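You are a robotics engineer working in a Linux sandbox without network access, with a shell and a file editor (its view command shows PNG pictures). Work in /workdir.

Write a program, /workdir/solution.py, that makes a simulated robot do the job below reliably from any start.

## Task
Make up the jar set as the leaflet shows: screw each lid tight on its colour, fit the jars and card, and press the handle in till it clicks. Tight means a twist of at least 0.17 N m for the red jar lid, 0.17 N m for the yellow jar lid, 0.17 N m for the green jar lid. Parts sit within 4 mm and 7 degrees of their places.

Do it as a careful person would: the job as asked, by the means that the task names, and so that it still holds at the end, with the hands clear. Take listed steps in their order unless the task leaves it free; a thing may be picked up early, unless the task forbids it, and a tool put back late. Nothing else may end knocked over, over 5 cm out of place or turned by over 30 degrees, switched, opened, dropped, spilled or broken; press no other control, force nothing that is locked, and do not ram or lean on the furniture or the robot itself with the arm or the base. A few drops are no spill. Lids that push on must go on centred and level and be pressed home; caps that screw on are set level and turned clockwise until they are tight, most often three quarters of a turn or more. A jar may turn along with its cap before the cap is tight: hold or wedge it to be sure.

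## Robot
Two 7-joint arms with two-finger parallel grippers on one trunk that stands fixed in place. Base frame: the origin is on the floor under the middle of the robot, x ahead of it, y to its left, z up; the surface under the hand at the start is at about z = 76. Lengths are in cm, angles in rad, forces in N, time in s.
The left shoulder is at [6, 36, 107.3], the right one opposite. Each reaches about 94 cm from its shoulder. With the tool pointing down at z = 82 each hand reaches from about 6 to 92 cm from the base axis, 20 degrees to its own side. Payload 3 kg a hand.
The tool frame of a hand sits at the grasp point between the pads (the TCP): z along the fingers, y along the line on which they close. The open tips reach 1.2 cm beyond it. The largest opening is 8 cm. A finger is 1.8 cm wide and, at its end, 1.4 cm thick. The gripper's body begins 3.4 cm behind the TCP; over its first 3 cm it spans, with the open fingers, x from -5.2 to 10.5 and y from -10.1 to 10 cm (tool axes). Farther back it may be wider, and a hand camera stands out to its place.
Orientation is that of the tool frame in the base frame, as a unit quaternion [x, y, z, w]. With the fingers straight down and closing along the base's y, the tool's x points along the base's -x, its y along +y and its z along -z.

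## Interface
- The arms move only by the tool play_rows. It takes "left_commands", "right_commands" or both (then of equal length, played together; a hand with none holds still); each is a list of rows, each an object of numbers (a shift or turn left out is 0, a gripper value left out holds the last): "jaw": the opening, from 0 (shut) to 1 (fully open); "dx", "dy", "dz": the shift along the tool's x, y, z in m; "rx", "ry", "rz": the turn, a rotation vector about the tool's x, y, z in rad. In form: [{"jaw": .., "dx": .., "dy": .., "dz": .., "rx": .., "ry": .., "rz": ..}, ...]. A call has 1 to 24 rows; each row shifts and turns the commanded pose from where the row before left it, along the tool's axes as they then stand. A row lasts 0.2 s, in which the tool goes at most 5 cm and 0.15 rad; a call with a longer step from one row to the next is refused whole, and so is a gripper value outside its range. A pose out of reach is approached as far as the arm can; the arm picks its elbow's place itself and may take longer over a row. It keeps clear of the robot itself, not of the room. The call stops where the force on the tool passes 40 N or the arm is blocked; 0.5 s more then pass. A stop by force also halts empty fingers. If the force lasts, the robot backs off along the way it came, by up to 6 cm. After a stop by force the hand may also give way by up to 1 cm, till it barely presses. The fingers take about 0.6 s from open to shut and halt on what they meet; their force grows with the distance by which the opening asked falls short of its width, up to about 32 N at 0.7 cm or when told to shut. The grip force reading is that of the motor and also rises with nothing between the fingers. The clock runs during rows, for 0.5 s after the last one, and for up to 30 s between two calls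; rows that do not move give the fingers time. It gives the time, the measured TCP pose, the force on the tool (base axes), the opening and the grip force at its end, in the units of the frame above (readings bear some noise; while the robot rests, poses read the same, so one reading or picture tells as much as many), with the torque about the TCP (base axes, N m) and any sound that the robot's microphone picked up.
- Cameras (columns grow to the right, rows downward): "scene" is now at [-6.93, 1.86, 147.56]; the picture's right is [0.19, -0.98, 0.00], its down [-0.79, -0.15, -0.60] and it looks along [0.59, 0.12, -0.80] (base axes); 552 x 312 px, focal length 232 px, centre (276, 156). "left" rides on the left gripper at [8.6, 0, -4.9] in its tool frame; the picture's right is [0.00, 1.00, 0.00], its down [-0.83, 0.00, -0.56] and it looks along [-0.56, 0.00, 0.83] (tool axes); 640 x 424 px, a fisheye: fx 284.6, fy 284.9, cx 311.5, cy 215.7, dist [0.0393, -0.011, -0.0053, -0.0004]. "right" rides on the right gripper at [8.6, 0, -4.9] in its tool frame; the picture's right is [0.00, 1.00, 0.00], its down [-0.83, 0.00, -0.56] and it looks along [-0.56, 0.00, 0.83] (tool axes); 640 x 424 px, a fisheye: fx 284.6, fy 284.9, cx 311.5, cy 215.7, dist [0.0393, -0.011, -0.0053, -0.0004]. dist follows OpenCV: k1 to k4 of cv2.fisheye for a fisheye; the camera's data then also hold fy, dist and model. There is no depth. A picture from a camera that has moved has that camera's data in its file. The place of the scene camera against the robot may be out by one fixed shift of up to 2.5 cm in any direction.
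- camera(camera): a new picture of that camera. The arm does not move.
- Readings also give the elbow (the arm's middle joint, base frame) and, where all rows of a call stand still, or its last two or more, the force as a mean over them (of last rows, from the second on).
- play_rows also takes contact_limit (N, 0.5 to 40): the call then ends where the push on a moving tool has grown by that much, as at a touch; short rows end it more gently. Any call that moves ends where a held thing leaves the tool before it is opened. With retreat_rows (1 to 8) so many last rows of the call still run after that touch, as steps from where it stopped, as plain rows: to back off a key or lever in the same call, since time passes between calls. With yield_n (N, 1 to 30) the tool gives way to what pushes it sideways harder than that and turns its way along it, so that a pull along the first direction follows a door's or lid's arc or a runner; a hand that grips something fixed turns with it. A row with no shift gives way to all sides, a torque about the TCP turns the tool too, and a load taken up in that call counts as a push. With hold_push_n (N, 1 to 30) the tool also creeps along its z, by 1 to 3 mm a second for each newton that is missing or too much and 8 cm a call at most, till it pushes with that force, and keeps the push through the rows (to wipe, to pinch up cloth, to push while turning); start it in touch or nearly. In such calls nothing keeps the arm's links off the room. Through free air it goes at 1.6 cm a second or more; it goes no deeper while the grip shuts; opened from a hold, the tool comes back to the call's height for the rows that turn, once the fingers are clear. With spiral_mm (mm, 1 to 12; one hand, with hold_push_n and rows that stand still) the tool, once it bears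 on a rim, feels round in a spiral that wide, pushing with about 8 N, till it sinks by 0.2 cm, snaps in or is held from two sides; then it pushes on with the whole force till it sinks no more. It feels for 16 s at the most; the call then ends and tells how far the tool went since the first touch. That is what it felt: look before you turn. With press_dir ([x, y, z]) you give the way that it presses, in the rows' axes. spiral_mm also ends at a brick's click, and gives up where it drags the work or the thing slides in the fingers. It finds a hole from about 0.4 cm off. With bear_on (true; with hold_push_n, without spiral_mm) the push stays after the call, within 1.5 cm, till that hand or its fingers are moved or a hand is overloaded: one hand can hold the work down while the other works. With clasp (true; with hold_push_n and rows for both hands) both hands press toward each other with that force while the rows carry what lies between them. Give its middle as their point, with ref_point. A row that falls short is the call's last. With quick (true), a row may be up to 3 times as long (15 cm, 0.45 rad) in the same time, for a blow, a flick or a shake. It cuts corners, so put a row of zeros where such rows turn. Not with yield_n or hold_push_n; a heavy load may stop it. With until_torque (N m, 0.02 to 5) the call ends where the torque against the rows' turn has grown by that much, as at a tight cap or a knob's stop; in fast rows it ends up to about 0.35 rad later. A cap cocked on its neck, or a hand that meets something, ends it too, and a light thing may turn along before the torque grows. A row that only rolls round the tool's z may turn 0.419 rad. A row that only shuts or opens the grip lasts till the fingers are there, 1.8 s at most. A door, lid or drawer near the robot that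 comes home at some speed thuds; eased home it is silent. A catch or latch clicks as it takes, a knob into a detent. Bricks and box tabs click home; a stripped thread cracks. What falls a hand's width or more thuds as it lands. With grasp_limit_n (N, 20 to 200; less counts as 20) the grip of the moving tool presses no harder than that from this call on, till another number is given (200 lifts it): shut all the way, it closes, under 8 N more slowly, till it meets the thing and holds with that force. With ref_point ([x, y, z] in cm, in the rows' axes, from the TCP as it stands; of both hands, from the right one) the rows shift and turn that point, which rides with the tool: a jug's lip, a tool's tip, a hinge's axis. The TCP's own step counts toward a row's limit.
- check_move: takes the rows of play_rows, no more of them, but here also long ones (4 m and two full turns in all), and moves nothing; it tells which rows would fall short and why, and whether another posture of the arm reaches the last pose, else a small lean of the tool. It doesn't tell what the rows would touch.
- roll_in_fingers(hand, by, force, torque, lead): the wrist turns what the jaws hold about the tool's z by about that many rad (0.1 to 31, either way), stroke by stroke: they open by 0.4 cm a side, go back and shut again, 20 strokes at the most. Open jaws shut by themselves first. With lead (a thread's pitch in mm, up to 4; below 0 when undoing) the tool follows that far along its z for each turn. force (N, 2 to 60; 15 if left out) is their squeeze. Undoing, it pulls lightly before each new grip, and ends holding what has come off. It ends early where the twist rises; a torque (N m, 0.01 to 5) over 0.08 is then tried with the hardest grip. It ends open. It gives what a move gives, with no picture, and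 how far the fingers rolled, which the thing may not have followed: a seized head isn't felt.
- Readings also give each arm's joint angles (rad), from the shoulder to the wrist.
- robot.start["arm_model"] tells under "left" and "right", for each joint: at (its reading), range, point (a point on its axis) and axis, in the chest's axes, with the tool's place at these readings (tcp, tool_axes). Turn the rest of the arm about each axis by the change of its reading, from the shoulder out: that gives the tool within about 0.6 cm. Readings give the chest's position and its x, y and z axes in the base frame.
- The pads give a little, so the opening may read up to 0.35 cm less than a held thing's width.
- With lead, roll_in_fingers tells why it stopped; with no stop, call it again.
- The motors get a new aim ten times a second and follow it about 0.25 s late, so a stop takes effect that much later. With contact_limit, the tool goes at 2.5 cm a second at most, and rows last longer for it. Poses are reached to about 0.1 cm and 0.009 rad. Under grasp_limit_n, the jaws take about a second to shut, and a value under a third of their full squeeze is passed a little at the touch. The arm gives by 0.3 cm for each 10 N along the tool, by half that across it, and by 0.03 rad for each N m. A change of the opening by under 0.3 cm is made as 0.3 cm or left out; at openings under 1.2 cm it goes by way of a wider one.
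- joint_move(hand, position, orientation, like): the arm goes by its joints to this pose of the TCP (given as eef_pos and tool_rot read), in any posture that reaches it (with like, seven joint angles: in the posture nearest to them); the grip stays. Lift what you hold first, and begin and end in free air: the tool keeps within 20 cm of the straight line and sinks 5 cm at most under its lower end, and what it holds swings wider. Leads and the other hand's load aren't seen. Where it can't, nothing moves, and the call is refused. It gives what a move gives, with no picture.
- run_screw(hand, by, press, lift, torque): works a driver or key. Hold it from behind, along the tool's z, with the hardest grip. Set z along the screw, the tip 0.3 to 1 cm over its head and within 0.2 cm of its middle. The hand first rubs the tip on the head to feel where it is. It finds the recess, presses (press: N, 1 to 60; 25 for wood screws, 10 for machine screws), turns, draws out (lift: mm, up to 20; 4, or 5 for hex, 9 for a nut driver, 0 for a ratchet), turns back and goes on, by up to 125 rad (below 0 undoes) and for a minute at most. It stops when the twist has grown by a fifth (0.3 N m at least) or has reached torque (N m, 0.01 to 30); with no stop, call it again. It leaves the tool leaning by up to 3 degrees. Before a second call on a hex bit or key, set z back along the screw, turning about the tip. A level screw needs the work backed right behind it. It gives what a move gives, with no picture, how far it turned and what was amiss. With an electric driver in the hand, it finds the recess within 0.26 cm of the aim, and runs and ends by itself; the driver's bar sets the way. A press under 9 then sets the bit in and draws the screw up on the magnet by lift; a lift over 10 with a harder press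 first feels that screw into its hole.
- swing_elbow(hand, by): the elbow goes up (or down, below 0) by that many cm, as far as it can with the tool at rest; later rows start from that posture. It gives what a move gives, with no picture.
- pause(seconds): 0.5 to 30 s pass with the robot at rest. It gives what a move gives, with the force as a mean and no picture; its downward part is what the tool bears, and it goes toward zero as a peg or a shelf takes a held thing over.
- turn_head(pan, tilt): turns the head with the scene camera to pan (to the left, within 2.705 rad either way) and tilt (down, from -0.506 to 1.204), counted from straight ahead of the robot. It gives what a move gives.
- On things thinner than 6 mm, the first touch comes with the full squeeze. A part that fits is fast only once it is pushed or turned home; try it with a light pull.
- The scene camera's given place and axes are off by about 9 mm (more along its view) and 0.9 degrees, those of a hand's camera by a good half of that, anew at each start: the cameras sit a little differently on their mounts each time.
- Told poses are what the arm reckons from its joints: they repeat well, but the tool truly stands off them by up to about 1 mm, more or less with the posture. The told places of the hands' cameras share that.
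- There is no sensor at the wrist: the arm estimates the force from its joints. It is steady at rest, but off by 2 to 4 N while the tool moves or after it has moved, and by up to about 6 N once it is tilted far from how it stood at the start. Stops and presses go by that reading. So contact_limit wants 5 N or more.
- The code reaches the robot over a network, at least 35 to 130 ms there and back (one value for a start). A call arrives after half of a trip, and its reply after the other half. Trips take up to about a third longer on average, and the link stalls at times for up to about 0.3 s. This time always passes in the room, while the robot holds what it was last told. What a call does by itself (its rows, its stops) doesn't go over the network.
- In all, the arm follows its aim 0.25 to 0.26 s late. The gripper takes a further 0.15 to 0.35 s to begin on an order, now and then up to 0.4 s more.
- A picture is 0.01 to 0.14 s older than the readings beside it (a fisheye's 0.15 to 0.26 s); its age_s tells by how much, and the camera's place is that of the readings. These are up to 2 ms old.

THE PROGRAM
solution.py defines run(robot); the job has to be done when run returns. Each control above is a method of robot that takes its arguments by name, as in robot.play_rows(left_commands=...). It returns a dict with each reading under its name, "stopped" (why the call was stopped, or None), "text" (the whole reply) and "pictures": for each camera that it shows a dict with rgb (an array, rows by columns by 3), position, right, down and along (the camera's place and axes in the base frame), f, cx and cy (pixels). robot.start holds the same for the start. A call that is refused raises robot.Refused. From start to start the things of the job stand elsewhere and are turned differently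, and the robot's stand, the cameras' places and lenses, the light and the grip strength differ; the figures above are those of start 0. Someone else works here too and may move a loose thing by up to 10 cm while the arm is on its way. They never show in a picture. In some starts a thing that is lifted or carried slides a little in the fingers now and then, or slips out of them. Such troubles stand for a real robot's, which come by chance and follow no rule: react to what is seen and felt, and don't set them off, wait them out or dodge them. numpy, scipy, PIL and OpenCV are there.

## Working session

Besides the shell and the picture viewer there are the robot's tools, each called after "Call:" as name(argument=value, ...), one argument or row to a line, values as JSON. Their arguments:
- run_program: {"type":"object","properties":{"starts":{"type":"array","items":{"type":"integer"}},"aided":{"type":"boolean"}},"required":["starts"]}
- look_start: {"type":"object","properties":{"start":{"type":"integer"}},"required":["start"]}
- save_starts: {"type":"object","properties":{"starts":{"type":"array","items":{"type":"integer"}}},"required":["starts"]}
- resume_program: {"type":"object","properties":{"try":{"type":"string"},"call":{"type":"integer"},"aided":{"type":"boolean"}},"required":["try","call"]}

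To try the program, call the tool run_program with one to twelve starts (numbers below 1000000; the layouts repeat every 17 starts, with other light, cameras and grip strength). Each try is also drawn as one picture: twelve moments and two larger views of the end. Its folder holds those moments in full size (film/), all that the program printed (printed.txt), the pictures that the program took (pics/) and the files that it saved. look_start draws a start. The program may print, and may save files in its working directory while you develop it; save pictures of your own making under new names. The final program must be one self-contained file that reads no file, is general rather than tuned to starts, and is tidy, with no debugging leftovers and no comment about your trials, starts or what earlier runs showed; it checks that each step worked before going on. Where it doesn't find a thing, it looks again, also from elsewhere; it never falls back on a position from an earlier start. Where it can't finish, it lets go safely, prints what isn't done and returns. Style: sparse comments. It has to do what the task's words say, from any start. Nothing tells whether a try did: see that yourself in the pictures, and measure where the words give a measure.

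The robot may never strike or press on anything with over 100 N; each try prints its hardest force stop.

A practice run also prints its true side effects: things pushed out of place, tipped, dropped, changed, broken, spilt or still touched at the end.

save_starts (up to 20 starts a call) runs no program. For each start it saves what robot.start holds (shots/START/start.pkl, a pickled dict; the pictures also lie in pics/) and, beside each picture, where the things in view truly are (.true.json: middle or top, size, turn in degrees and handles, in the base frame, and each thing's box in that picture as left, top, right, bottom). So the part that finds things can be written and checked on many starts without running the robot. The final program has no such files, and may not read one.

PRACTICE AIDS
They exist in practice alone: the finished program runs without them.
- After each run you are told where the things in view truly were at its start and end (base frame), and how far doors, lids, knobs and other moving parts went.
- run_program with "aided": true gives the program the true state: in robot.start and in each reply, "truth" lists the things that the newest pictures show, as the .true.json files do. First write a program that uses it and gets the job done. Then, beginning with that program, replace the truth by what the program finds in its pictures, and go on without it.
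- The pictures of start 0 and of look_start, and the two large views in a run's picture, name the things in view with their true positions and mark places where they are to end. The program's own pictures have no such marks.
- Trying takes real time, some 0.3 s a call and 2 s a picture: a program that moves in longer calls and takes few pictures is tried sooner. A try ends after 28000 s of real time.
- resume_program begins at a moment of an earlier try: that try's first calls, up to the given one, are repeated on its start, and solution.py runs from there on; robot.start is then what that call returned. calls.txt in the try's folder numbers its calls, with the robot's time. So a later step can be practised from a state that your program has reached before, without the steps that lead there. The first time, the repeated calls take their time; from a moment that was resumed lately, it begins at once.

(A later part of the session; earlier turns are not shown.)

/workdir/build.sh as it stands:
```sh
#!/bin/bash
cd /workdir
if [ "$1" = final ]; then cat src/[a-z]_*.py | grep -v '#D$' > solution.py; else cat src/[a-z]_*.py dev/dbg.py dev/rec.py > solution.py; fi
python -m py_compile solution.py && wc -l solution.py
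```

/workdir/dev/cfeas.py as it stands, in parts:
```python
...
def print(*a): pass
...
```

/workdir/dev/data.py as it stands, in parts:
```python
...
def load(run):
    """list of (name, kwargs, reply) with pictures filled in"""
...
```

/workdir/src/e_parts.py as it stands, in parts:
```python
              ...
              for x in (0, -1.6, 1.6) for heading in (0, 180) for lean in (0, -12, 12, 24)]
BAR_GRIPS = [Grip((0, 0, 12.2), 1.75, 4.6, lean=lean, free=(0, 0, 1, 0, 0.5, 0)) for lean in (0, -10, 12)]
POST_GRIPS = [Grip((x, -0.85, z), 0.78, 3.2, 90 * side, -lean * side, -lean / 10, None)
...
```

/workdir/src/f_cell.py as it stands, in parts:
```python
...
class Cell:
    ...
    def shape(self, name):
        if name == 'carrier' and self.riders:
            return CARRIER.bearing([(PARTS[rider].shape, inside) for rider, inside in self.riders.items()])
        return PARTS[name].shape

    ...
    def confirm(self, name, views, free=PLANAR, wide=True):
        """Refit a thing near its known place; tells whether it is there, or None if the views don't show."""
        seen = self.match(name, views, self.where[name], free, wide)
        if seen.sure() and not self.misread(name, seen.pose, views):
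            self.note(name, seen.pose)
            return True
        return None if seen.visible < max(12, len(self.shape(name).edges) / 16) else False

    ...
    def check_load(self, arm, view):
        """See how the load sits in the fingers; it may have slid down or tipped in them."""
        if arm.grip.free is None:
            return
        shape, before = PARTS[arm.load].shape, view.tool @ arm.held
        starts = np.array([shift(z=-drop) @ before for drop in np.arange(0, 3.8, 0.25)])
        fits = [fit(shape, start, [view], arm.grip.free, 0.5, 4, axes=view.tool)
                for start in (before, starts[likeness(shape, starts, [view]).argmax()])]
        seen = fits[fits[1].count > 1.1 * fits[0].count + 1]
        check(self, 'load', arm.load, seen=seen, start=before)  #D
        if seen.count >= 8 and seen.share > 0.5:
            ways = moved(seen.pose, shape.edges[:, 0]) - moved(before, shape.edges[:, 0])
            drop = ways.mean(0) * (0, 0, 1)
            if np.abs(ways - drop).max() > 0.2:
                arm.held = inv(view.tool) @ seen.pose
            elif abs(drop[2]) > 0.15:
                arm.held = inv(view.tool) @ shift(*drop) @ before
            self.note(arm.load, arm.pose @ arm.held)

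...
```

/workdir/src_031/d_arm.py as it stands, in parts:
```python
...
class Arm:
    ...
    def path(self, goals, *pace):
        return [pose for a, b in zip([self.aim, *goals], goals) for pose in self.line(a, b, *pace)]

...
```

View /workdir/tmp/a.png

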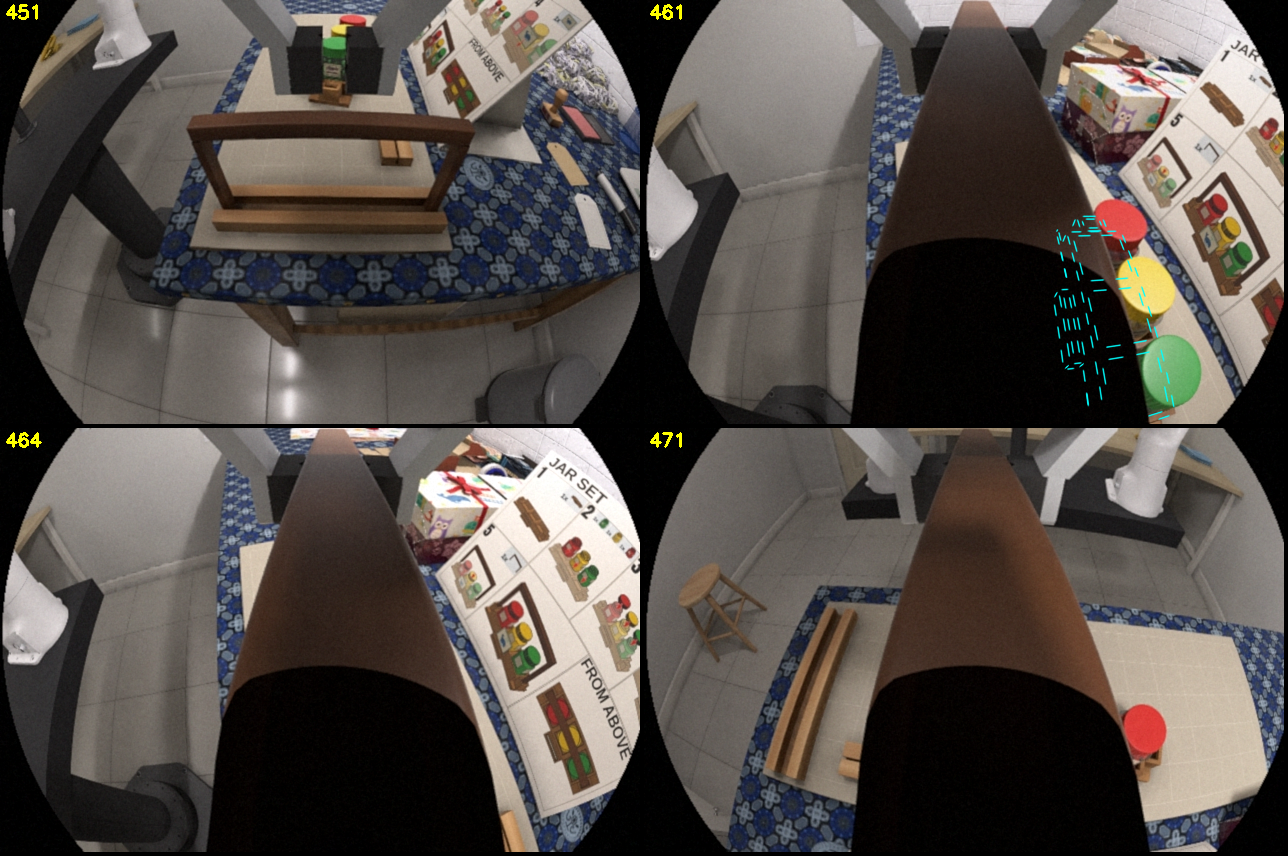

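```bash
cd /workdir && cat src/c_vision.py
```

```text
# ---------------------------------------------------------------- vision

HUES = {'red': (-28, 7), 'dark wood': (8, 24), 'wood': (12, 34), 'yellow': (39, 80), 'green': (105, 172),
        'blue': (185, 235)}
PLANAR, STANDING = (1, 1, 0, 0, 0, 1), (1, 1, 0.3, 0, 0, 1)
LEANING, FREE = (1, 1, 0.5, 1, 1, 0.5), (1, 1, 1, 1, 1, 1)
RANDOM = np.random.default_rng(0)


def ramp(value, low, high):
    return np.clip((value - low) / (high - low), 0, 1)


def sample(image, uv):
    table = uv.reshape(-1, 2).astype(np.float32)
    padded = np.zeros((-(-len(table) // 1024) * 1024, 2), np.float32)
    padded[:len(table)] = table
    values = cv2.remap(image, padded.reshape(-1, 1024, 2), None, cv2.INTER_LINEAR, borderMode=cv2.BORDER_REPLICATE)
    return values.reshape(len(padded), -1)[:len(table)].reshape(uv.shape[:-1] + image.shape[2:])


def camera_pose(picture):
    pose = shift(*picture['position'])
    pose[:3, :3] = Rotation.from_matrix(np.stack([picture[k] for k in ('right', 'down', 'along')], 1)).as_matrix()
    return pose


class View:
    """A picture, the place of its camera and the parts of the hand that stand in its way."""

    def __init__(self, picture, told, seat=np.eye(4), tool=None, width=0.0):
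        self.rgb = cv2.GaussianBlur(picture['rgb'].astype(np.float32), (0, 0), 0.7)
        self.told, self.tool, self.width = told, tool, width
        self.focal = np.array([picture['f'], picture.get('fy', picture['f'])])
        self.centre = np.array([picture['cx'], picture['cy']])
        self.dist = picture.get('dist')
        self.reseat(seat)

    def reseat(self, seat):
        """Set how far the camera truly sits from its told place."""
        self.pose, self.maps = self.told @ seat, {}
        self.clear = self.clear_pixels(Solid() if self.tool is None else (PALM + fingers(self.width)).at(self.tool))

    @property
    def eye(self):
        return self.pose[:3, 3]

    def radius(self, angle):
        if self.dist is None:
            return np.tan(np.minimum(angle, 1.5))
        return angle * (1 + np.minimum(angle, 1.3) ** 2 * np.polyval(self.dist[::-1], np.minimum(angle, 1.3) ** 2))

    def project(self, points, pose=None):
        local = moved(inv(self.pose if pose is None else pose), points)
        off = np.hypot(local[..., 0], local[..., 1]) + 1e-9
        return local[..., :2] * (self.radius(np.arctan2(off, local[..., 2])) / off)[..., None] * self.focal + self.centre

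    def clear_pixels(self, blinds):
        height, width = self.rgb.shape[:2]
        flat_uv = (np.stack(np.meshgrid(np.arange(2, width, 4), np.arange(2, height, 4)), -1) - self.centre) / self.focal
        off = np.linalg.norm(flat_uv, axis=-1) + 1e-9
        angles = np.linspace(0, 1.3, 200)
        angle = np.interp(off, self.radius(angles), angles)
        rays = np.dstack([flat_uv * (np.sin(angle) / off)[..., None], np.cos(angle)])
        blind = blinds.hides(self.eye, moved(self.pose, 30 * rays.reshape(-1, 3)), 0.08).reshape(off.shape)
        if self.dist is not None:
            blind |= off * self.focal[0] > 0.475 * width
        clear = cv2.resize(np.float32(~blind), (width, height), interpolation=cv2.INTER_NEAREST)
        clear[:3] = clear[-3:] = clear[:, :3] = clear[:, -3:] = 0
        return clear

    def riding(self, other):
        """This picture as if taken from the other's place, with nothing masked: for what rides on the hand."""
        view = copy.copy(self)
        view.pose, view.clear, view.maps = other.pose, np.ones_like(self.clear), {}
        return view

    def balance(self, board):
        """Take the board for white."""
        uv = self.project(moved(board, grid(np.linspace(-13, 13, 27), np.linspace(-35, 35, 50), (0,))))
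        pixels = sample(self.rgb, uv)[sample(self.clear, uv) > 0.99]
        if len(pixels) < 40:
            pixels = self.rgb[self.clear > 0][::50]
        pixels = pixels[(pixels.min(1) > 0.6 * pixels.max(1)) & (pixels.max(1) >= np.percentile(pixels.max(1), 25))]
        self.rgb *= 150 / (np.median(pixels, 0) if len(pixels) else self.rgb.mean((0, 1)))
        return self

    def colour(self, name):
        if name not in self.maps:
            hue, saturation, value = cv2.split(cv2.cvtColor(self.rgb / 150, cv2.COLOR_RGB2HSV))
            if name == 'pale':
                found = ramp(self.rgb.min(-1), 45, 110)
            else:
                low, high = HUES[name]
                found = ramp(-np.abs(wrap(hue - (low + high) / 2)), (low - high) / 2 - 3, (low - high) / 2 + 2)
                found *= ramp(saturation, 0.12, 0.26) * ramp(value, 0.08, 0.2)
            self.maps[name] = found.astype(np.float32) * self.clear
        return self.maps[name]


def likeness(shape, poses, views, others=None):
    """How well the colours in the views agree with the shape at each of the poses."""
    total = np.zeros(len(poses))
    sided = {}
    for points, colour, weight, facing in shape.probes:
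        hits, seen = np.zeros(len(poses)), np.zeros(len(poses))
        placed = moved(poses, points)
        for view in views:
            uv = view.project(placed)
            count = 1.0
            if facing is not None:
                way = view.eye - placed.mean(1)
                count = ramp(np.sum(turned(poses, facing[None])[:, 0] * way, 1) / np.linalg.norm(way, axis=1), 0.2, 0.6)
            shown = 1.0 if others is None else ~others.hides(view.eye, placed.reshape(-1, 3)).reshape(uv.shape[:2])
            hits += count * (shown * sample(view.colour(colour), uv)).mean(1)
            seen += count * (shown * sample(view.clear, uv)).mean(1)
        if facing is None:
            total += weight * hits / (seen + 0.05)
        else:
            sided[weight] = sided.get(weight, 0) + np.array([hits, seen])
    return total + sum(weight * hits / (seen + 0.1) for weight, (hits, seen) in sided.items())


def about(pose, middle, steps):
    """The pose, shifted and turned about the given point of it by each of the steps."""
    pivot = shift(*moved(pose, middle))
    return pivot @ motion(steps) @ inv(pivot) @ pose


def slid(pose, middle, x, y, turn):
    """Poses along a level slide that also turns the thing about the given point of it."""
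    return about(pose, middle, np.linspace(0, 1, 13)[:, None] * (x, y, 0, 0, 0, turn))


def climb(score, spread, count=200, rounds=4):
    """A random search, narrowed round by round; gives the best step and its score."""
    best, spread = np.zeros(len(spread)), np.array(spread, float)
    for _ in range(rounds):
        steps = best + spread * RANDOM.standard_normal((count, len(spread)))
        steps[0] = best
        scores = score(steps)
        order = np.argsort(-scores)[:count // 12]
        best, spread = steps[order[0]], 0.7 * steps[order].std(0) + 0.15 * spread
    return best, scores.max()


class Edges:
    """The contrast across the edges of a shape in one view, within reach cm of where they should lie."""

    STEPS = np.linspace(-1, 1, 41)

    def __init__(self, shape, pose, view, reach, others):
        ends = moved(pose, shape.edges)
        points = ends[:, :1] + np.linspace(0.1, 0.9, 7)[:, None] * (ends[:, 1:] - ends[:, :1])
        uv = view.project(points)
        way = view.eye - points[:, 3]
        distance = np.linalg.norm(way, axis=1)
        along = uv[:, -1] - uv[:, 0]
        length = np.linalg.norm(along, axis=1)
        facing = np.sum(turned(pose, shape.facing) * way, 1) / distance
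        keep = (length > 2) & (sample(view.clear, uv).min(1) > 0.99) & ((facing > 0.25) | ~shape.facing.any(1))
        for solid, grow in ((shape.solid.at(pose), -0.04), (others, 0.1)):
            keep[keep] = ~solid.hides(view.eye, points[keep, ::3].reshape(-1, 3), grow).reshape(-1, 3).any(1)
        self.view, self.index, self.count = view, np.flatnonzero(keep), int(keep.sum())
        self.points, self.uv = points[keep, 3], uv[keep, 3]
        self.normal = along[keep][:, ::-1] * (1, -1) / length[keep, None]
        self.scale = view.focal[0] / distance[keep]
        self.span = np.maximum(reach * self.scale, 2.5)
        self.contrast = np.zeros((self.count, len(self.STEPS)))
        if self.count:
            across = self.normal[:, None, None]
            lines = uv[keep, None] + (self.span[:, None] * self.STEPS)[..., None, None] * across
            slope = (sample(view.rgb, lines + 0.6 * across) - sample(view.rgb, lines - 0.6 * across)).mean(2)
            paler = np.maximum(slope @ (0.2, 0.3, 0.9), 0)
            self.contrast = np.where(shape.labelled[keep, None], paler, np.linalg.norm(slope, axis=-1))
        self.weight = np.minimum(np.sqrt(length[keep] / 12), 1)

    def offsets(self, uv):
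        return np.sum((uv - self.uv) * self.normal, -1)


def agree(edges, slopes, spread, pull=None, search=True):
    """The step that lays most edges on contrast, and how near each edge then comes to it.

    slopes gives each edge's shift in pixels for one spread of each unknown; pull is the way back
    to where the unknowns were expected, in the same units.
    """
    contrast, span, scale, weight = (np.concatenate([getattr(e, k) for e in edges])
                                     for k in ('contrast', 'span', 'scale', 'weight'))
    rows, last = np.arange(len(span)), len(Edges.STEPS) - 1
    pull = np.zeros(slopes.shape[1]) if pull is None else pull
    votes = contrast / (contrast.max(1, keepdims=True) + 6)
    step = np.zeros(slopes.shape[1])
    if search:
        smooth = cv2.GaussianBlur(votes ** 2, (7, 1), 1.2) * weight[:, None]
        smooth[:, [0, last]] = smooth.mean(1, keepdims=True)

        def score(steps):
            column = np.clip(np.rint((steps @ slopes.T / span + 1) * last / 2), 0, last).astype(int)
            return smooth[rows, column].sum(1) - 0.15 * np.sum((steps - pull) ** 2, 1)
        step, _ = climb(score, spread, 1200, 6)
    before, here, after = contrast[:, :-2], contrast[:, 1:-1], contrast[:, 2:]
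    peaks = (here >= before) & (here > after) & (here > 2.5)
    fine = 0.5 * (before - after) / np.minimum(before - 2 * here + after, -1e-6)
    places = (Edges.STEPS[1:-1] + np.clip(fine, -0.5, 0.5) * 2 / last) * span[:, None]
    noise = 0.35 + 0.02 * scale
    for window in (3.0, 2.0, 1.5, 1.5, 1.2, 1.2):
        miss = (places - (slopes @ step)[:, None]) / noise[:, None]
        claim = peaks * votes[:, 1:-1] * np.exp(-0.5 * (miss / window) ** 2)
        pick = claim.argmax(1)
        trust = claim[rows, pick] * weight / noise ** 2
        normal = slopes.T @ (slopes * trust[:, None]) + np.eye(len(step))
        step = np.linalg.solve(normal, slopes.T @ (trust * places[rows, pick]) + pull)
    return step, (claim[rows, pick] > 0.12) & (np.abs(miss[rows, pick]) < 1.5)


class Fit:
    """Where a thing was seen, and the share of its visible edges that bore this out."""

    def __init__(self, pose, count=0, visible=0):
        self.pose, self.count, self.visible = pose, count, visible
        self.share, self.looks = count / max(visible, 1), 0.0

    def sure(self):
        return self.count >= 8 and self.looks > 0.3 and self.share + 0.4 * self.looks > 0.7

    def merit(self):
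        return self.looks * self.share * self.count / (self.count + 20)


def fit(shape, pose, views, free=PLANAR, reach=0.6, turn=6.0, others=Solid(), axes=np.eye(4)):
    """Move the pose, along and about the free ones of the axes, until its edges lie on the pictures'."""
    units = np.diag(np.multiply(free, [reach] * 3 + [math.radians(turn)] * 3))[np.nonzero(free)]
    units = turned(axes, units.reshape(-1, 3)).reshape(-1, 6)
    gone = np.zeros(len(units))
    for narrow in (1.0, 0.4, 0.2):
        edges = [Edges(shape, pose, view, 1.6 * reach * narrow + 0.1, others) for view in views]
        if sum(e.count for e in edges) < 6:
            return Fit(pose)
        nudges = about(pose, shape.middle, 0.01 * units) @ inv(pose)
        slopes = np.concatenate([100 * e.offsets(e.view.project(moved(nudges, e.points))).T for e in edges])
        step, good = agree(edges, slopes, np.full(len(units), 0.6 * narrow), -gone, narrow > 0.3)
        pose = about(pose, shape.middle, step @ units)
        gone += step
    return Fit(pose, int(good.sum()), len(good))


def ground(board, points):
    """The height of what a small thing rests on at these places."""
    beyond = (np.abs(moved(inv(board), points)[..., :2]) - BOARD_HALF).max(-1)
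    return BOARD_TOP - 0.9 * ramp(beyond, 0, 4)


def settle(shape, pose, views, others):
    """Fit a thing that stands somewhere: level on the board or the cloth if it nearly is, else as it leans."""
    seen = fit(shape, pose, views, FREE, 0.6, 8, others)
    up = seen.pose[2, :3]
    axis = np.eye(3)[np.abs(up).argmax()] * np.sign(up[np.abs(up).argmax()])
    lean = np.cross(seen.pose[:3, :3] @ axis, (0, 0, 1))
    if np.linalg.norm(lean) > 0.1:
        return seen
    level = about(seen.pose, shape.middle, np.append(np.zeros(3), lean))
    foot = moved(level, shape.middle)[2] - np.abs(axis) @ shape.bulk.halves[0]
    floor = min((TABLE, BOARD_TOP), key=lambda z: abs(z - foot))
    if abs(floor - foot) > 0.45:
        return seen
    standing, resting = (fit(shape, shift(z=floor - foot) @ level, views, free, 0.25, 3, others)
                         for free in (STANDING, PLANAR))
    return resting if standing.count >= 0.85 * seen.count else seen


def showing(colour, points, views):
    """The share of the views in which each point has the colour."""
    uvs = [view.project(points) for view in views]
    votes = sum(sample(view.colour(colour), uv) for view, uv in zip(views, uvs))
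    return votes / (sum(sample(view.clear, uv) for view, uv in zip(views, uvs)) + 0.3)


def resting_poses(shape, views, spots, attitudes):
    """The shape in each of the attitudes, at the spots that show its colour."""
    points, colour = shape.probes[0][:2]
    votes = showing(colour, spots + (0, 0, np.median(moved(attitudes[0], points)[:, 2])), views)
    spots = spots[np.argsort(-votes)[:min(np.sum(votes > 0.25), 15000 // len(attitudes), 450)]]
    return (motion(np.hstack([spots, np.zeros_like(spots)]))[:, None] @ attitudes).reshape(-1, 4, 4)


def handle_poses(views, spots, others):
    """A fallen handle may lie any way: guess from triples of wooden points, two for its bar and one for a post."""
    points = (spots[:, None] + grid((0, 0.5), (0, 0.5), np.arange(0.8, 14, 0.7))).reshape(-1, 3)
    points = points[showing('dark wood', points, views) > 0.65]
    points = points[~Solid(others.frames, others.halves + 0.6).holds(points)]
    if not len(points):
        return np.zeros((0, 4, 4))
    a, b, c = RANDOM.choice(points, (3, 60000))
    length = np.linalg.norm(b - a, axis=1, keepdims=True)
    along = (b - a) / np.maximum(length, 1)
    ahead = np.sum((c - a) * along, 1, keepdims=True)
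    up = a + ahead * along - c
    drop = np.linalg.norm(up, axis=1, keepdims=True)
    up /= np.maximum(drop, 1)
    poses = np.tile(np.eye(4), (len(a), 1, 1))
    poses[:, :3] = np.stack([along, np.cross(up, along), up, a + (ahead - 11.05) * along - 12.1 * up], -1)
    return poses[((length > 7) & (length < ahead + 1) & (ahead < 23) & (drop > 4) & (drop < 12.5))[:, 0]][:15000]


def find(shape, views, poses, others):
    """The best match for the shape near one of the poses, or None."""
    if not len(poses):
        return None
    scores, best = likeness(shape, poses, views), None
    for _ in range(4):
        pose = poses[scores.argmax()]
        if scores.max() < 0.2 or best and scores.max() < 0.6 * best.looks:
            break
        turn = np.abs(rotvec(inv(pose) @ poses)).max(1)
        scores[(apart(poses, pose) < 3) & (turn < 0.5)] = 0
        step, _ = climb(lambda steps: likeness(shape, about(pose, shape.middle, steps), views)
                        - 0.3 * np.sum(steps[:, 3:5] ** 2, 1), (0.5, 0.5, 0.15, 0.06, 0.06, 0.08))
        seen = settle(shape, about(pose, shape.middle, step), views, others)
        seen.looks = likeness(shape, seen.pose[None], views)[0]
        if seen.sure() and (not best or seen.merit() > best.merit()):
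            best = seen
    return best


def wrong_way_up(jar, views):
    """A jar's outline fits it either way up, but its labels have their large word just above the middle."""
    total = 0.0
    for view, side in itertools.product(views, jar @ attitudes(360, 90)):
        lines = moved(side, grid(np.linspace(-0.9, 0.9, 15), (-2.6,), (LABEL_MIDDLE - 0.22, LABEL_MIDDLE + 0.22)))
        way, uv = view.eye - lines.mean(0), view.project(lines)
        if -side[:3, 1] @ way > 0.3 * np.linalg.norm(way) and sample(view.clear, uv).min() > 0.99:
            gap, word = sample(view.rgb, uv).reshape(-1, 2, 3).mean((0, 2))
            total += (word - gap) / (word + gap) * np.linalg.norm(uv[1] - uv[0])
    return total > 0


def attitudes(period, step, pose=np.eye(4)):
    return np.array([spin('z', yaw) @ pose for yaw in np.arange(0, period, step)])


def rough_board(views):
    """The board is the patch that lacks the blue of the cloth round it."""
    inside = grid(np.linspace(-13, 13, 6), np.linspace(-35, 35, 12), (0,))
    outside = np.vstack([grid(np.linspace(-13, 13, 9), (-39, 39), (-0.9,)), grid((-16.5,), np.linspace(-35, 35, 18), (-0.9,)),
                         grid((15.7,), np.linspace(-35, 35, 8), (-0.9,))])
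    blues = [cv2.GaussianBlur((v.rgb[..., 2] - v.rgb[..., 0]) / (v.rgb.sum(-1) + 30), (0, 0), 1.5) for v in views]

    def score(poses):
        total = 0
        for points, sign in ((outside, 1), (inside, -1)):
            uvs = [view.project(moved(poses, points)) for view in views]
            seen = [sample(view.clear, uv) for view, uv in zip(views, uvs)]
            blue = sum(s * np.clip(sample(b, uv), -0.1, 0.2) for s, b, uv in zip(seen, blues, uvs))
            total += sign * (blue / (sum(seen) + 0.1)).mean(1)
        return total
    places = grid(np.arange(35, 95, 1.5), np.arange(-35, 50, 1.5), (BOARD_TOP,))
    poses = motion(np.hstack([places, np.zeros_like(places)]))
    pose = poses[score(poses).argmax()]
    step, _ = climb(lambda steps: score(about(pose, np.zeros(3), steps)), (1, 1, 0, 0, 0, 0.04))
    return about(pose, np.zeros(3), step)


def seat_by_pads(views):
    """A first guess at the camera's seat on its mount, from where the finger pads appear."""
    first = views[0]
    shape, riding = pads(first.width), [view.riding(first) for view in views]
    held = inv(first.pose) @ first.tool
    step, _ = climb(lambda steps: likeness(shape, first.pose @ motion(steps) @ held, riding), (0.5, 0.5, 1.2, 0, 0, 0), 1500, 5)
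    seen = fit(shape, first.pose @ motion(step) @ held, riding, (1, 1, 1, 0, 0, 0), 0.25)
    seat = inv(first.told) @ first.tool @ inv(seen.pose) @ first.pose
    for view in views:
        view.reseat(seat)


def calibrate(groups, things):
    """Refine the seat of each group's camera on the finger pads and on things, which are (shape, pose) pairs.

    Each view may be a little off on its own, as the arm's reckoning is.
    """
    seat_units = np.array([0.35, 0.35, 0.7, 0.007, 0.007, 0.007])
    sway_units = np.array([0.07] * 3 + [0.0012] * 3)
    place_units = np.array([1.0, 1.0, 0.03, 0.001, 0.001, 0.03])
    views = [(g, view) for g, group in enumerate(groups) for view in group]
    guess = np.zeros((len(groups) + len(views) + len(things), 6))
    seats, sways, places = np.split(guess, [len(groups), len(groups) + len(views)])
    for g, view in views:
        seat = inv(view.told) @ view.pose
        seats[g] = np.append(seat[:3, 3], rotvec(seat)) / seat_units
    for reach in (0.9, 0.5, 0.3, 0.2):
        placed = [(shape, about(pose, shape.middle, place * place_units)) for (shape, pose), place in zip(things, places)]
        edges, slopes = [], []
        for v, (g, view) in enumerate(views):
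            view.pose = view.told @ motion(seats[g] * seat_units)
            seen = [Edges(pads(view.width), view.tool, view.riding(view), 0.15, Solid())]
            seen[0].weight *= 4
            view.pose = view.pose @ motion(sways[v] * sway_units)
            for shape, pose in placed:
                others = sum((s.bulk.at(p) for s, p in placed if s not in (shape, BOARD)), Solid())
                seen.append(Edges(shape, pose, view, reach, others))
            for t, e in enumerate(seen, -1):
                slope = np.zeros((e.count,) + guess.shape)
                slope[:, g] = 100 * e.offsets(view.project(e.points, e.view.pose @ motion(0.01 * np.diag(seat_units)))).T
                if t >= 0:
                    shape, pose = placed[t]
                    nudges = about(pose, shape.middle, 0.01 * np.diag(place_units)) @ inv(pose)
                    slope[:, len(groups) + v] = slope[:, g] * sway_units / seat_units
                    slope[:, t - len(things)] = 100 * e.offsets(view.project(moved(nudges, e.points))).T
                slopes.append(slope.reshape(e.count, guess.size))
            edges += seen
        guess += agree(edges, np.concatenate(slopes), None, -guess.ravel(), False)[0].reshape(-1, 6)
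    for g, view in views:
        view.reseat(motion(seats[g] * seat_units))
    return motion(seats * seat_units)
```

```bash
cd /workdir && grep -ah "way handle" runs/03[1238]_*/debug.txt | awk '{print $4,"grip",$7}' | sort | uniq -c; grep -aH "way handle.*grip 1 " runs/03[1238]_*/debug.txt | cut -c1-100; cat dev/mock.py | head -70; python dev/brief.py 038_start305 038_start303 038_start311 | cut -c1-230
```

```text
      5 left grip 0
      2 left grip 2
     14 right grip 0
     16 right grip 1
runs/031_start113/debug.txt:[441]    way handle right 2.9 grip 1 twist -61 -31
runs/031_start124/debug.txt:[484]    way handle right 3.1 grip 1 twist -62 -97
runs/032_start209/debug.txt:[446]    way handle right 3.2 grip 1 twist -62 -99
runs/032_start212/debug.txt:[481]    way handle right 3.7 grip 1 twist -52 13
runs/032_start212/debug.txt:[512]    way handle right 3.7 grip 1 twist -53 13
runs/032_start212/debug.txt:[564]    way handle right 3.7 grip 1 twist -53 13
runs/032_start212/debug.txt:[629]    way handle right 3.7 grip 1 twist -53 13
runs/032_start212/debug.txt:[694]    way handle right 3.7 grip 1 twist -53 13
runs/032_start213/debug.txt:[508]    way handle right 3.9 grip 1 twist -54 2
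runs/033_start206/debug.txt:[450]    way handle right 2.4 grip 1 twist -58 8
runs/038_start212/debug.txt:[448]    way handle right 2.6 grip 1 twist -52 2
runs/038_start212/debug.txt:[514]    way handle right 2.6 grip 1 twist -53 2
runs/038_start212/debug.txt:[580]    way handle right 2.6 grip 1 twist -53 2
runs/038_start212/debug.txt:[646]    way handle right 2.6 grip 1 twist -53 2
runs/038_start308/debug.txt:[446]    way handle right 2.0 grip 1 twist -58 -13
runs/038_start311/debug.txt:[486]    way handle right 2.9 grip 1 twist -63 -97
import sys,glob,time,pickle; sys.path.insert(0,'/workdir/dev')
import data
for f in sorted(glob.glob('/workdir/src/[a-z]_*.py')): exec(compile(open(f).read(),f,'exec'))
np.set_printoptions(precision=1,suppress=True)
check=screwlog=overturn=lambda *a,**k:None
OUT=[]; _p=print
def print(*a): OUT.append(' '.join(map(str,a)).strip())
class Fake:
    class Refused(Exception): pass
    def __init__(s,start):
        s.start=start; s.r=dict(start); s.r['text']=''; s.r['stopped']=None; s.n=0
    def play_rows(s,**k):
        s.n+=1
        for h in('left','right'):
            for r in k.get(h+'_commands',[]):
                v=np.array([r.get(a,0) for a in('dx','dy','dz','rx','ry','rz')])*(100,100,100,1,1,1)
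                assert np.linalg.norm(v[:3])<=5 and np.linalg.norm(v[3:])<=.15,v
                T=shift(*s.r[h+'_eef_pos']); T[:3,:3]=Rotation.from_quat(s.r[h+'_tool_rot']).as_matrix(); T=T@motion(v)
                s.r[h+'_eef_pos']=T[:3,3]; s.r[h+'_tool_rot']=Rotation.from_matrix(T[:3,:3]).as_quat()
                if 'jaw' in r: s.r[h+'_grip_width']=max(r['jaw']*8,s.expect(T))
        return dict(s.r)
    def pause(s,**k): s.n+=1; return dict(s.r)
    def check_move(s,**k): return {'text':'','every row is in reach':1}
Arm.look=lambda s,b:None
Arm.push=property(lambda s:12.0)
CNT=[0]
def _tq(s):
    CNT[0]+=1; return 0.6 if CNT[0]%140>128 else 0
Arm.torque=property(_tq)
class M(Job):
    def survey(s):
        T=s.T; b=T['beige work board']; s.board=flat(*b['centre'][:2],76.9,b['yaw']+90)
        def P(n,mid):
            t=T[n]; return shift(*t['centre'])@spin('y',-t['tilt'] if t['tilt']<45 else 0)@spin('z',t['yaw'])@spin('x',90 if t['tilt']>45 else 0)@shift(*-np.array(mid))
        s.where={'carrier':P('wooden jar carrier',(0,-.91,1.5)),'holder':P('handle holder',(0,0,1.05)),'block':P('slotted block',(0,0,.85)),'card':P('whale card',(0,0,2.3)),'handle':P('carrying handle',(0,0,6.4))}
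        for c in COLOURS: s.where[c+' jar']=P(c+' sweet jar',(0,0,3.65)); s.where[c+' lid']=P(c+' jar lid',(0,0,.8))
        s.k=0
    def confirm(s,name,*a,**k):
        return True
    def check_load(s,*a): pass
    def accept(s,*a): return True
    def seat_matches(s,*a): return []
    def refit_riders(s,*a): pass
    def lower(s,arm,place,*a):
        s.move(arm,place@inv(arm.held)); s.link.heard="snap"; return 0
if __name__=='__main__':
  for r in data.surveys():
    n=int(r.split('start')[1])
    if len(sys.argv)>1 and str(n) not in sys.argv[1:]: continue
    t0=time.time(); st=pickle.load(open(f'/workdir/shots/{n}/start.pkl','rb')); f=Fake(st); j=M(f); j.T=data.truths(data.load(r))
    def expect(T):
        for nm,p in j.where.items():
            q=moved(inv(p),T[:3,3])
            if 'lid' in nm and np.linalg.norm(q-(0,0,1.6))<.7: return 4.95
        for nm,p in j.where.items():
            for g in (WALL_GRIPS if nm=='carrier' else PARTS[nm].grips):
                if apart(p@g.pose,T)<.5 and not (nm=='carrier' and j.riders): return g.width
        return 0
    f.expect=expect; OUT.clear()
    try: j.work()
    except Exception as e: OUT.append('EXC '+repr(e))
    _p(n,'%.0fs %d calls'%(time.time()-t0,f.n),'; '.join(o.replace('way ','').replace('twist ','').replace('grip ','g').replace('left','L').replace('right','R') for o in OUT if not o.startswith(('short','pressed'))))
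== 038_start305
   [32] red jar L 1.7 g0 !![39] red jar: it slipped from the fingers!! <refound red jar (0.01 0.05 0.05 -0.0 0.0)>
   [54] red jar L 1.4 g0 !![61] red jar: it slipped from the fingers!! <refound red jar (0.00 0.05 0.05 0.7 0.0)>
   [76] red jar L 1.4 g0 !![83] red jar: it slipped from the fingers!! <refound red jar (-0.00 0.02 0.05 0.3 0.0)>
   [93] red jar L 1.1 g0 0.01
   [115] yellow jar L 1.5 g0 !![122] yellow jar: it slipped from the fingers!! <refound yellow jar (0.80 0.56 3.22 -10.3 -60.5)>
   [137] yellow jar L 1.4 g0 !![140] yellow jar: the yellow jar is not where it was seen!! <refound yellow jar (0.05 0.23 0.05 1.2 0.0)>
   [155] yellow jar L 0.7 g5
   [171] yellow jar L 1.3 g0 !![178] yellow jar: it slipped from the fingers!! <refound yellow jar (0.03 -0.00 0.05 0.2 0.0)>
   [192] yellow jar L 1.3 g0 !![200] yellow jar: it slipped from the fingers!! <refound yellow jar (-0.03 0.05 0.10 0.2 0.9)>
   [214] yellow jar L 1.3 g0 0.08
   [237] green jar L 1.2 g0 0.01
   [259] red lid L 2.0 g0 -0.02 tight@459 F10 max-early 0.24 [0.21 0.36 0.40 0.36 0.31 0.75 0.80]
   [353] yellow lid L 1.7 g0 -0.05 tight@462 F11 max-early 0.24 [0.42 0.33 0.44 0.37 0.32 0.40 1.00]
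   [448] green lid L 1.6 g0 -0.09 tight@464 F12 max-early 0.17 [0.28 0.32 0.43 0.28 0.73 0.57 0.58] <drag -0.0 left [-3. -0.] 25>
   [563] card R 3.5 g12 0.48
   [600] handle R 1.0 g0 0.14 <pressed 15 0.12> <pressed 25 -0.01 heard: snap>
== 038_start303
   <drag -3.3 left [ 9. 20.] 0>
   [47] red jar L 0.6 g0 -0.02
   [74] yellow jar L 0.8 g0 0.03
   [96] green jar L 1.2 g0 0.03
   [118] red lid L 0.5 g0 -0.06 tight@461 F10 max-early 0.17 [0.34 0.41 0.40 0.37 0.37 0.42 0.40]
   [214] yellow lid L 0.5 g0 0.05 tight@463 F12 max-early 0.18 [0.05 0.04 0.18 0.24 0.47 0.74 0.87]
   [316] green lid L 0.6 g0 -0.06 tight@457 F12 max-early 0.19 [0.02 0.15 0.33 0.29 0.37 0.41 0.71]
   [409] card L 2.0 g0 !![419] card: it slipped from the fingers!! <refound card (-0.01 0.03 0.00 0.4 0.0)> <refound card (0.05 0.05 0.14 0.8 1.4)>
   [463] card L 2.0 g0 0.49
   [500] handle L 1.8 g0 0.17 <pressed 15 0.04 heard: snap>
== 038_start311
   [32] red jar L 1.7 g5
   [50] red jar L 0.8 g0 1.88 1.95 -0.00
   [82] yellow jar L 1.3 g0 0.00
   [104] green jar L 1.4 g0 0.03
   [126] red lid L 1.2 g0 -0.08 tight@472 F9 max-early 0.09 [0.20 0.16 0.18 0.16 0.26 0.63 0.73]
   [229] yellow lid L 1.3 g0 -0.07 tight@466 F10 max-early 0.07 [0.20 0.19 0.22 0.28 0.33 0.58 0.78]
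   [330] green lid L 1.3 g0 0.05 tight@464 F10 max-early 0.11 [0.19 0.20 0.29 0.35 0.26 0.46 0.52]
   [432] card R 2.8 g16 0.50 <drag -6.5 left [-3. -4.] 0>
   [486] handle R 2.9 g1 0.10 <pressed 15 -0.01 heard: snap>
```

```bash
cd /workdir && python - <<'E'
import sys; sys.path.insert(0,'/workdir/dev')
from data import *
log=load('/workdir/runs/038_start305')
for a,b in ((37,39),(59,61),(81,83),(98,101),(120,122),(176,178),(197,200),(219,221)):
    for i in range(a,b+1):
        n,kw,o=log[i]
        if n=='play_rows': print(i,len(kw['left_commands']),o['time_s'],o['left_eef_pos'],'w',o['left_grip_width'],'g',o['left_gripper_force'],(o['stopped'] or '')[:70],*[l for l in o['text'].split('\n') if l.startswith('heard')])
    print()
for d in sorted(glob.glob('/workdir/runs/03[128]_*')):
    log=pickle.load(open(d+'/log.pkl','rb'))
    g=[o['left_gripper_force'] for n,kw,o in log if 'left_grip_width' in o and 4.7<o['left_grip_width']<5.2]
    print(os.path.basename(d)[4:],np.round(np.median(g),1),open(d+'/debug.txt').read().count('slipped'),end=' | ')
E
```

```text
37 5 94.2 [55.22, 46.07, 81.92] w 7.4 g 0.1 
38 1 96.0 [55.21, 46.06, 81.91] w 5.06 g 37.5 
39 24 97.4 [55.8, 45.11, 91.02] w 1.52 g 0.0 stopped in row 4 (left hand): the held thing left the tool; the comman

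59 4 131.9 [55.52, 46.04, 81.89] w 7.38 g 0.0 
60 1 133.7 [55.51, 46.04, 81.9] w 5.06 g 37.7 
61 24 136.4 [60.28, 37.96, 91.67] w 0.0 g 24.1 stopped in row 10 (left hand): the held thing left the tool; the comma heard: thud

81 5 167.3 [59.03, 39.97, 81.91] w 7.39 g 0.1 
82 1 169.3 [59.03, 39.96, 81.91] w 5.06 g 38.4 
83 12 172.1 [72.78, 16.64, 94.09] w 4.06 g 0.1 stopped in row 12 (left hand): the held thing left the tool; the comma heard: thud

98 5 197.1 [70.55, 20.26, 81.89] w 7.42 g 0.0 
99 1 198.9 [70.55, 20.26, 81.9] w 5.06 g 37.9 
100 18 203.1 [72.77, 16.43, 93.94] w 5.06 g 38.1 

120 4 234.8 [74.14, 45.71, 81.92] w 7.36 g 0.1 
121 1 236.6 [74.14, 45.71, 81.93] w 5.07 g 37.8 
122 13 239.1 [69.16, 27.23, 92.78] w 0.0 g 24.2 stopped in row 9 (left hand): the held thing left the tool; the comman heard: thud

176 4 332.3 [64.93, 30.28, 81.94] w 7.4 g 0.1 
177 1 334.1 [64.94, 30.28, 81.9] w 5.06 g 38.5 
178 9 336.0 [66.0, 20.86, 92.94] w 0.44 g 0.0 stopped in row 7 (left hand): the held thing left the tool; the comman heard: thud

197 3 366.7 [65.34, 25.65, 85.92] w 7.43 g 0.1 
198 4 368.9 [65.34, 25.64, 81.82] w 7.43 g 0.1 
199 1 370.7 [65.35, 25.65, 81.84] w 5.06 g 38.3 
200 7 372.1 [65.65, 23.02, 91.69] w 0.43 g 0.0 stopped in row 4 (left hand): the held thing left the tool; the comman

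219 3 402.5 [65.25, 25.13, 85.9] w 7.4 g 0.1 
220 5 404.8 [65.19, 25.24, 81.92] w 7.4 g 0.2 
221 1 406.5 [65.18, 25.22, 81.92] w 5.06 g 38.0 

start108 32.9 0 | start113 35.8 0 | start114 34.9 0 | start119 35.9 0 | start122 43.8 1 | start124 30.9 1 | start205 29.9 0 | start206 37.9 1 | start208 31.0 0 | start209 33.9 0 | start211 37.9 0 | start212 36.9 3 | start213 36.9 3 | start214 41.9 0 | start217 34.9 0 | start218 37.9 0 | start219 34.9 2 | start220 34.9 0 | start212 36.9 0 | start301 35.9 0 | start302 39.8 0 | start303 31.9 1 | start304 27.9 0 | start305 37.9 6 | start306 33.8 0 | start307 41.9 0 | start308 39.8 0 | start309 32.9 0 | start310 30.9 0 | start311 29.9 0 | 
```

```bash
cd /workdir && for d in runs/03[1238]_*; do awk -v d=$(basename $d) '/way handle/{g=$7} /load handle/{print d, "g" g, $0}' $d/debug.txt; done | awk '{print $1,$2,$3,"was z",$9,"fit z",$15,"tilt",$17,$19,$21}' | column -c 200 | cut -c1-200
```

```text
bash: column: command not found
```

```bash
cd /workdir && for d in runs/03[1238]_*; do awk -v d=$(basename $d) '/way handle/{g=$7} /load handle/{print d, "g" g, $0}' $d/debug.txt; done | awk '{printf "%s %s %s z %s>%s t%s %s/%s\n",substr($1,10),$2,$3,$9,$15,$17,$19,$21}' | sort -k2,2 -s | paste - - - | cut -c1-200
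```

```text
108 g0 [435] z 0.01>-0.13 t0.3) 0.92/24	108 g0 [438] z 0.02>-0.13 t0.4) 0.88/23	114 g0 [447] z -0.03>-0.22 t0.5) 1.00/16
114 g0 [450] z -0.16>-0.11 t0.3) 1.00/16	119 g0 [499] z 0.01>-0.08 t0.2) 1.00/20	119 g0 [502] z -0.03>-0.10 t0.2) 1.00/20
119 g0 [506] z -0.00>-0.06 t0.0) 1.00/20	119 g0 [511] z 0.04>-0.05 t0.4) 1.00/20	119 g0 [516] z 0.04>-0.01 t0.2) 1.00/20
119 g0 [521] z 0.02>-0.08 t0.5) 0.95/19	122 g0 [491] z 0.01>-0.07 t0.2) 0.94/17	122 g0 [494] z -0.06>-0.15 t0.6) 0.89/16
122 g0 [497] z -0.04>-0.11 t0.2) 0.83/15	122 g0 [500] z 0.04>-0.05 t0.8) 0.89/16	205 g0 [463] z 0.02>-0.12 t0.1) 0.95/19
205 g0 [466] z -0.05>-0.17 t0.2) 0.95/19	205 g0 [469] z -0.01>-0.16 t0.3) 1.00/20	205 g0 [472] z -0.02>-0.15 t0.1) 0.90/18
211 g0 [467] z -0.05>-0.25 t-0.8) 0.94/17	211 g0 [470] z -0.25>-0.25 t-0.8) 0.94/17	214 g0 [449] z -0.04>-0.13 t0.4) 1.00/14
214 g0 [452] z -0.02>-0.14 t0.9) 0.92/12	217 g0 [467] z 0.03>-0.12 t0.7) 1.00/18	217 g0 [470] z 0.00>-0.12 t0.2) 1.00/18
218 g0 [473] z -0.03>-0.05 t0.4) 1.00/19	218 g0 [476] z -0.10>-0.13 t0.3) 0.89/17	219 g0 [479] z 0.71>-0.14 t0.4) 1.00/20
219 g0 [482] z 0.31>-0.14 t0.3) 1.00/22	220 g0 [471] z 0.05>-0.11 t0.3) 1.00/18	220 g0 [474] z -0.12>-0.12 t0.3) 0.89/16
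301 g0 [467] z 0.03>-0.12 t0.7) 1.00/14	301 g0 [470] z 0.00>-0.15 t0.4) 1.00/14	302 g0 [458] z 0.05>-0.09 t0.5) 1.00/16
302 g0 [461] z -0.01>-0.15 t0.7) 1.00/16	303 g0 [513] z 0.06>-0.04 t0.5) 1.00/20	303 g0 [516] z 0.00>-0.09 t0.6) 1.00/20
303 g0 [519] z 0.00>-0.12 t0.1) 0.95/19	303 g0 [522] z 0.05>-0.09 t0.3) 1.00/20	304 g0 [445] z -0.01>-0.12 t0.4) 1.00/20
304 g0 [448] z 0.04>-0.06 t0.2) 1.00/18	305 g0 [613] z -0.04>-0.15 t0.2) 0.94/17	305 g0 [616] z -0.01>-0.12 t0.3) 1.00/18
306 g0 [458] z -0.04>-0.15 t-0.1) 1.00/16	306 g0 [461] z -0.02>-0.13 t0.6) 1.00/16	307 g0 [470] z 0.07>-0.04 t0.3) 1.00/16
307 g0 [473] z -0.02>-0.11 t-0.5) 1.00/16	309 g0 [444] z 0.07>-0.08 t0.2) 1.00/15	309 g0 [447] z -0.14>-0.19 t0.7) 1.00/17
113 g1 [454] z -0.01>-0.04 t0.7) 1.00/24	113 g1 [457] z -0.01>-0.03 t0.6) 0.88/21	124 g1 [497] z 0.03>-0.06 t0.2) 1.00/21
124 g1 [500] z 0.05>-0.04 t0.1) 1.00/21	209 g1 [459] z 0.03>0.07 t0.6) 0.96/25	209 g1 [462] z 0.08>0.10 t0.1) 0.88/23
212 g1 [551] z -0.07>0.01 t0.4) 0.93/13	212 g1 [616] z 0.01>0.07 t-0.6) 1.00/14	212 g1 [681] z 0.03>0.06 t0.3) 1.00/11
212 g1 [746] z 0.03>0.03 t0.2) 1.00/13	213 g1 [521] z -0.03>-0.01 t0.2) 1.00/23	213 g1 [524] z 0.01>0.05 t-0.8) 0.91/21
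206 g1 [463] z -0.03>0.02 t0.2) 0.98/41	206 g1 [466] z -0.02>0.04 t0.2) 0.84/36	212 g1 [501] z -0.01>0.03 t0.2) 1.00/12
212 g1 [553] z -0.02>-1.58 t0.5) 0.75/21	212 g1 [556] z -1.54>-1.53 t0.4) 0.08/2	212 g1 [563] z -1.53>-1.57 t0.9) 0.21/6
212 g1 [633] z -0.03>-0.01 t0.5) 1.00/12	212 g1 [699] z -0.03>0.01 t0.2) 1.00/12	308 g1 [459] z -0.05>-0.10 t0.4) 0.85/23
308 g1 [462] z -0.06>-0.12 t0.2) 0.93/25	311 g1 [499] z -0.02>-0.04 t0.6) 1.00/26	311 g1 [502] z -0.03>-0.06 t0.2) 0.96/25
311 g1 [505] z 0.03>0.01 t0.5) 1.00/26	311 g1 [508] z 0.04>0.00 t0.2) 0.92/24	208 g2 [437] z 0.00>-0.12 t0.8) 0.88/14
208 g2 [440] z -0.01>-0.12 t-0.6) 0.94/15	310 g2 [448] z -0.05>-0.19 t1.0) 1.00/16	310 g2 [451] z -0.13>-0.09 t-0.9) 0.75/12
```

```bash
cd /workdir && python dev/mock.py 2>&1 | sed -E 's/^([0-9]+) .*(card [LR][^;]*;.*)$/\1 \2/' | cut -c1-150 > tmp/m0.txt; python - <<'E'
p='src/f_cell.py'; s=open(p).read()
s=s.replace("seen = fits[fits[1].count > 1.1 * fits[0].count + 1]","seen = fits[fits[1].count > 1.1 * fits[0].count + 1 and fits[1].share > fits[0].share]")
s=s.replace("        return None if seen.visible < max(12, len(self.shape(name).edges) / 16) else False","        hidden = seen.visible < max(12, len(self.shape(name).edges) / 16)\n        return None if hidden or seen.share > 0.8 else False")
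open(p,'w').write(s)
p='src/e_parts.py'; s=open(p).read()
s=s.replace("for lean in (0, -10, 12)]","for lean in (0, -7, 12)]")
open(p,'w').write(s)
E
python dev/mock.py 2>&1 | sed -E 's/^([0-9]+) .*(card [LR][^;]*;.*)$/\1 \2/' | cut -c1-150 > tmp/m1.txt; diff tmp/m0.txt tmp/m1.txt; wc -l tmp/m1.txt
```

```text
2,3c2,3
< 1 card R 2.0 g12 25 -37; sag 0.00; handle R 1.7 g0 -57 -30
< 2 card R 1.2 g12 25 4; sag 0.00; handle R 2.6 g1 -58 12
---
> 1 card R 2.0 g12 25 -37; sag 0.00; handle R 1.7 g1 -58 -29
> 2 card R 1.2 g12 25 4; sag 0.00; handle R 2.6 g1 -58 11
6c6
< 5 card R 2.5 g16 -157 -86; sag 0.00; drag -6.5 L [ 0. -4.] 0; handle R 2.7 g1 -63 -91
---
> 5 card R 2.5 g16 -157 -86; sag 0.00; drag -6.5 L [ 0. -4.] 0; handle R 2.9 g1 -62 -91
9,10c9,10
< 8 card R 0.9 g12 29 9; sag 0.00; handle R 3.4 g1 -53 16
< 9 card R 1.0 g12 27 7; sag 0.00; handle R 4.3 g1 -55 15
---
> 8 card R 0.9 g12 29 9; sag 0.00; handle R 3.6 g1 -53 16
> 9 card R 1.0 g12 27 7; sag 0.00; drag -6.5 L [-3.  0.] 0; handle R 2.5 g1 -55 13
12c12
< 11 card L 4.0 g8 -10 129; sag 0.00; handle R 2.7 g1 -61 -23
---
> 11 card L 4.0 g8 -10 129; sag 0.00; handle L 3.3 g2 -86 -50
15 tmp/m1.txt
```

```bash
cd /workdir && sed -i 's/BAR_GRIPS = \[Grip((0, 0, 12.2), 1.75, 4.6, lean=lean, free=(0, 0, 1, 0, 0.5, 0)) for lean in (0, -7, 12)\]/BAR_GRIPS = [Grip((0, 0, 12.2), 1.75, 4.6, 0, lean, cost, (0, 0, 1, 0, 0.5, 0))\n             for lean, cost in ((0, 0), (-7, 0.4), (12, 0))]/' src/e_parts.py && ./build.sh final && awk 'length>120{print FILENAME":"FNR": "length}' solution.py | wc -l; awk 'length>120{print FNR": "$0}' solution.py; python - <<'E'
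import ast,re,collections
src=open('/workdir/solution.py').read(); t=ast.parse(src)
words=collections.Counter(re.findall(r'[A-Za-z_]\w*',src))
names=set()
for n in ast.walk(t):
    if isinstance(n,(ast.FunctionDef,ast.ClassDef)): names.add(n.name)
    if isinstance(n,ast.Name) and isinstance(n.ctx,ast.Store): names.add(n.id)
    if isinstance(n,ast.Attribute) and isinstance(n.ctx,ast.Store): names.add(n.attr)
print([n for n in names if words[n]<2])
for f in ast.walk(t):
    if isinstance(f,ast.FunctionDef):
        st={n.id for n in ast.walk(f) if isinstance(n,ast.Name) and isinstance(n.ctx,ast.Store)}|{a.arg for a in f.args.args}
        ld={n.id for n in ast.walk(f) if isinstance(n,ast.Name) and isinstance(n.ctx,ast.Load)}
        if st-ld-{'_'}: print(f.name,st-ld-{'_'})
E
```

```text
1766 solution.py
17
159:                         found.update({tuple(np.round(a + b, 1)): (a, b) for a, b in pieces(line[start], line[end - 1], length)})
192:         return Shape(self.bulk + load, np.concatenate([moved(pose, shape.edges.reshape(-1, 3)) for shape, pose in parts]).reshape(-1, 2, 3),
213:     beside = np.vstack([slot * (1, -1, 1), grid((-8, -5.5, 5.5, 8), (-5, 5), (1.6,)), grid((-13.5, 13.5), (-2, 2), (1,))])
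274:     wood = np.vstack([grid(np.linspace(-11, 11, 9), (-0.5, 0.5), (12.1,)), grid((-11.05, 11.05), (-0.5, 0.5), (3, 6, 9))])
282:     solid = boxes((-x, x, -y, y, 0, GROOVE_FLOOR), (-x, x, -y, -groove / 2, 0, height), (-x, x, groove / 2, y, 0, height))
318:     metal = np.vstack([grid((0.9,), (1.15,), (-0.5, -0.1, 0.3, 0.7)), grid((-0.6, 0.3), (1.2,), (-1.1,)), [(0.9, 1.6, -1.2)]])
379:         return local[..., :2] * (self.radius(np.arctan2(off, local[..., 2])) / off)[..., None] * self.focal + self.centre
383:         flat_uv = (np.stack(np.meshgrid(np.arange(2, width, 4), np.arange(2, height, 4)), -1) - self.centre) / self.focal
668:     outside = np.vstack([grid(np.linspace(-13, 13, 9), (-39, 39), (-0.9,)), grid((-16.5,), np.linspace(-35, 35, 18), (-0.9,)),
692:     step, _ = climb(lambda steps: likeness(shape, first.pose @ motion(steps) @ held, riding), (0.5, 0.5, 1.2, 0, 0, 0), 1500, 5)
714:         placed = [(shape, about(pose, shape.middle, place * place_units)) for (shape, pose), place in zip(things, places)]
726:                 slope[:, g] = 100 * e.offsets(view.project(e.points, e.view.pose @ motion(0.01 * np.diag(seat_units)))).T
764:     return [dict(zip(('dx', 'dy', 'dz', 'rx', 'ry', 'rz'), map(float, (*step[:3, 3] / 100, *rotvec(step))))) for step in steps]
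828:         forearm = np.arcsin(np.minimum((span ** 2 + 476) / (78.6 * span), 1)) + np.arctan2(way[..., 2], out - 8.8) - 0.21
862:             stopped = self.link.call('play_rows', **{f'{self.name}_commands': rows[first:first + 24]}, **options)['stopped']
915: JAR_RESTS += [np.concatenate([attitudes(360, 15, shift(z=z) @ spin('x', lean) @ shift(z=-JAR_HEIGHT / 2)) for lean in leans])
921: CARD_RESTS += [np.concatenate([attitudes(360, 15, shift(z=z) @ spin('x', lean) @ turn @ FACE_UP) for turn in attitudes(360, 90)])
['__add__']
misread {'self'}
take {'cost'}
shut {'self'}
courses {'self'}
spared {'self'}
fit_handle {'short'}
```

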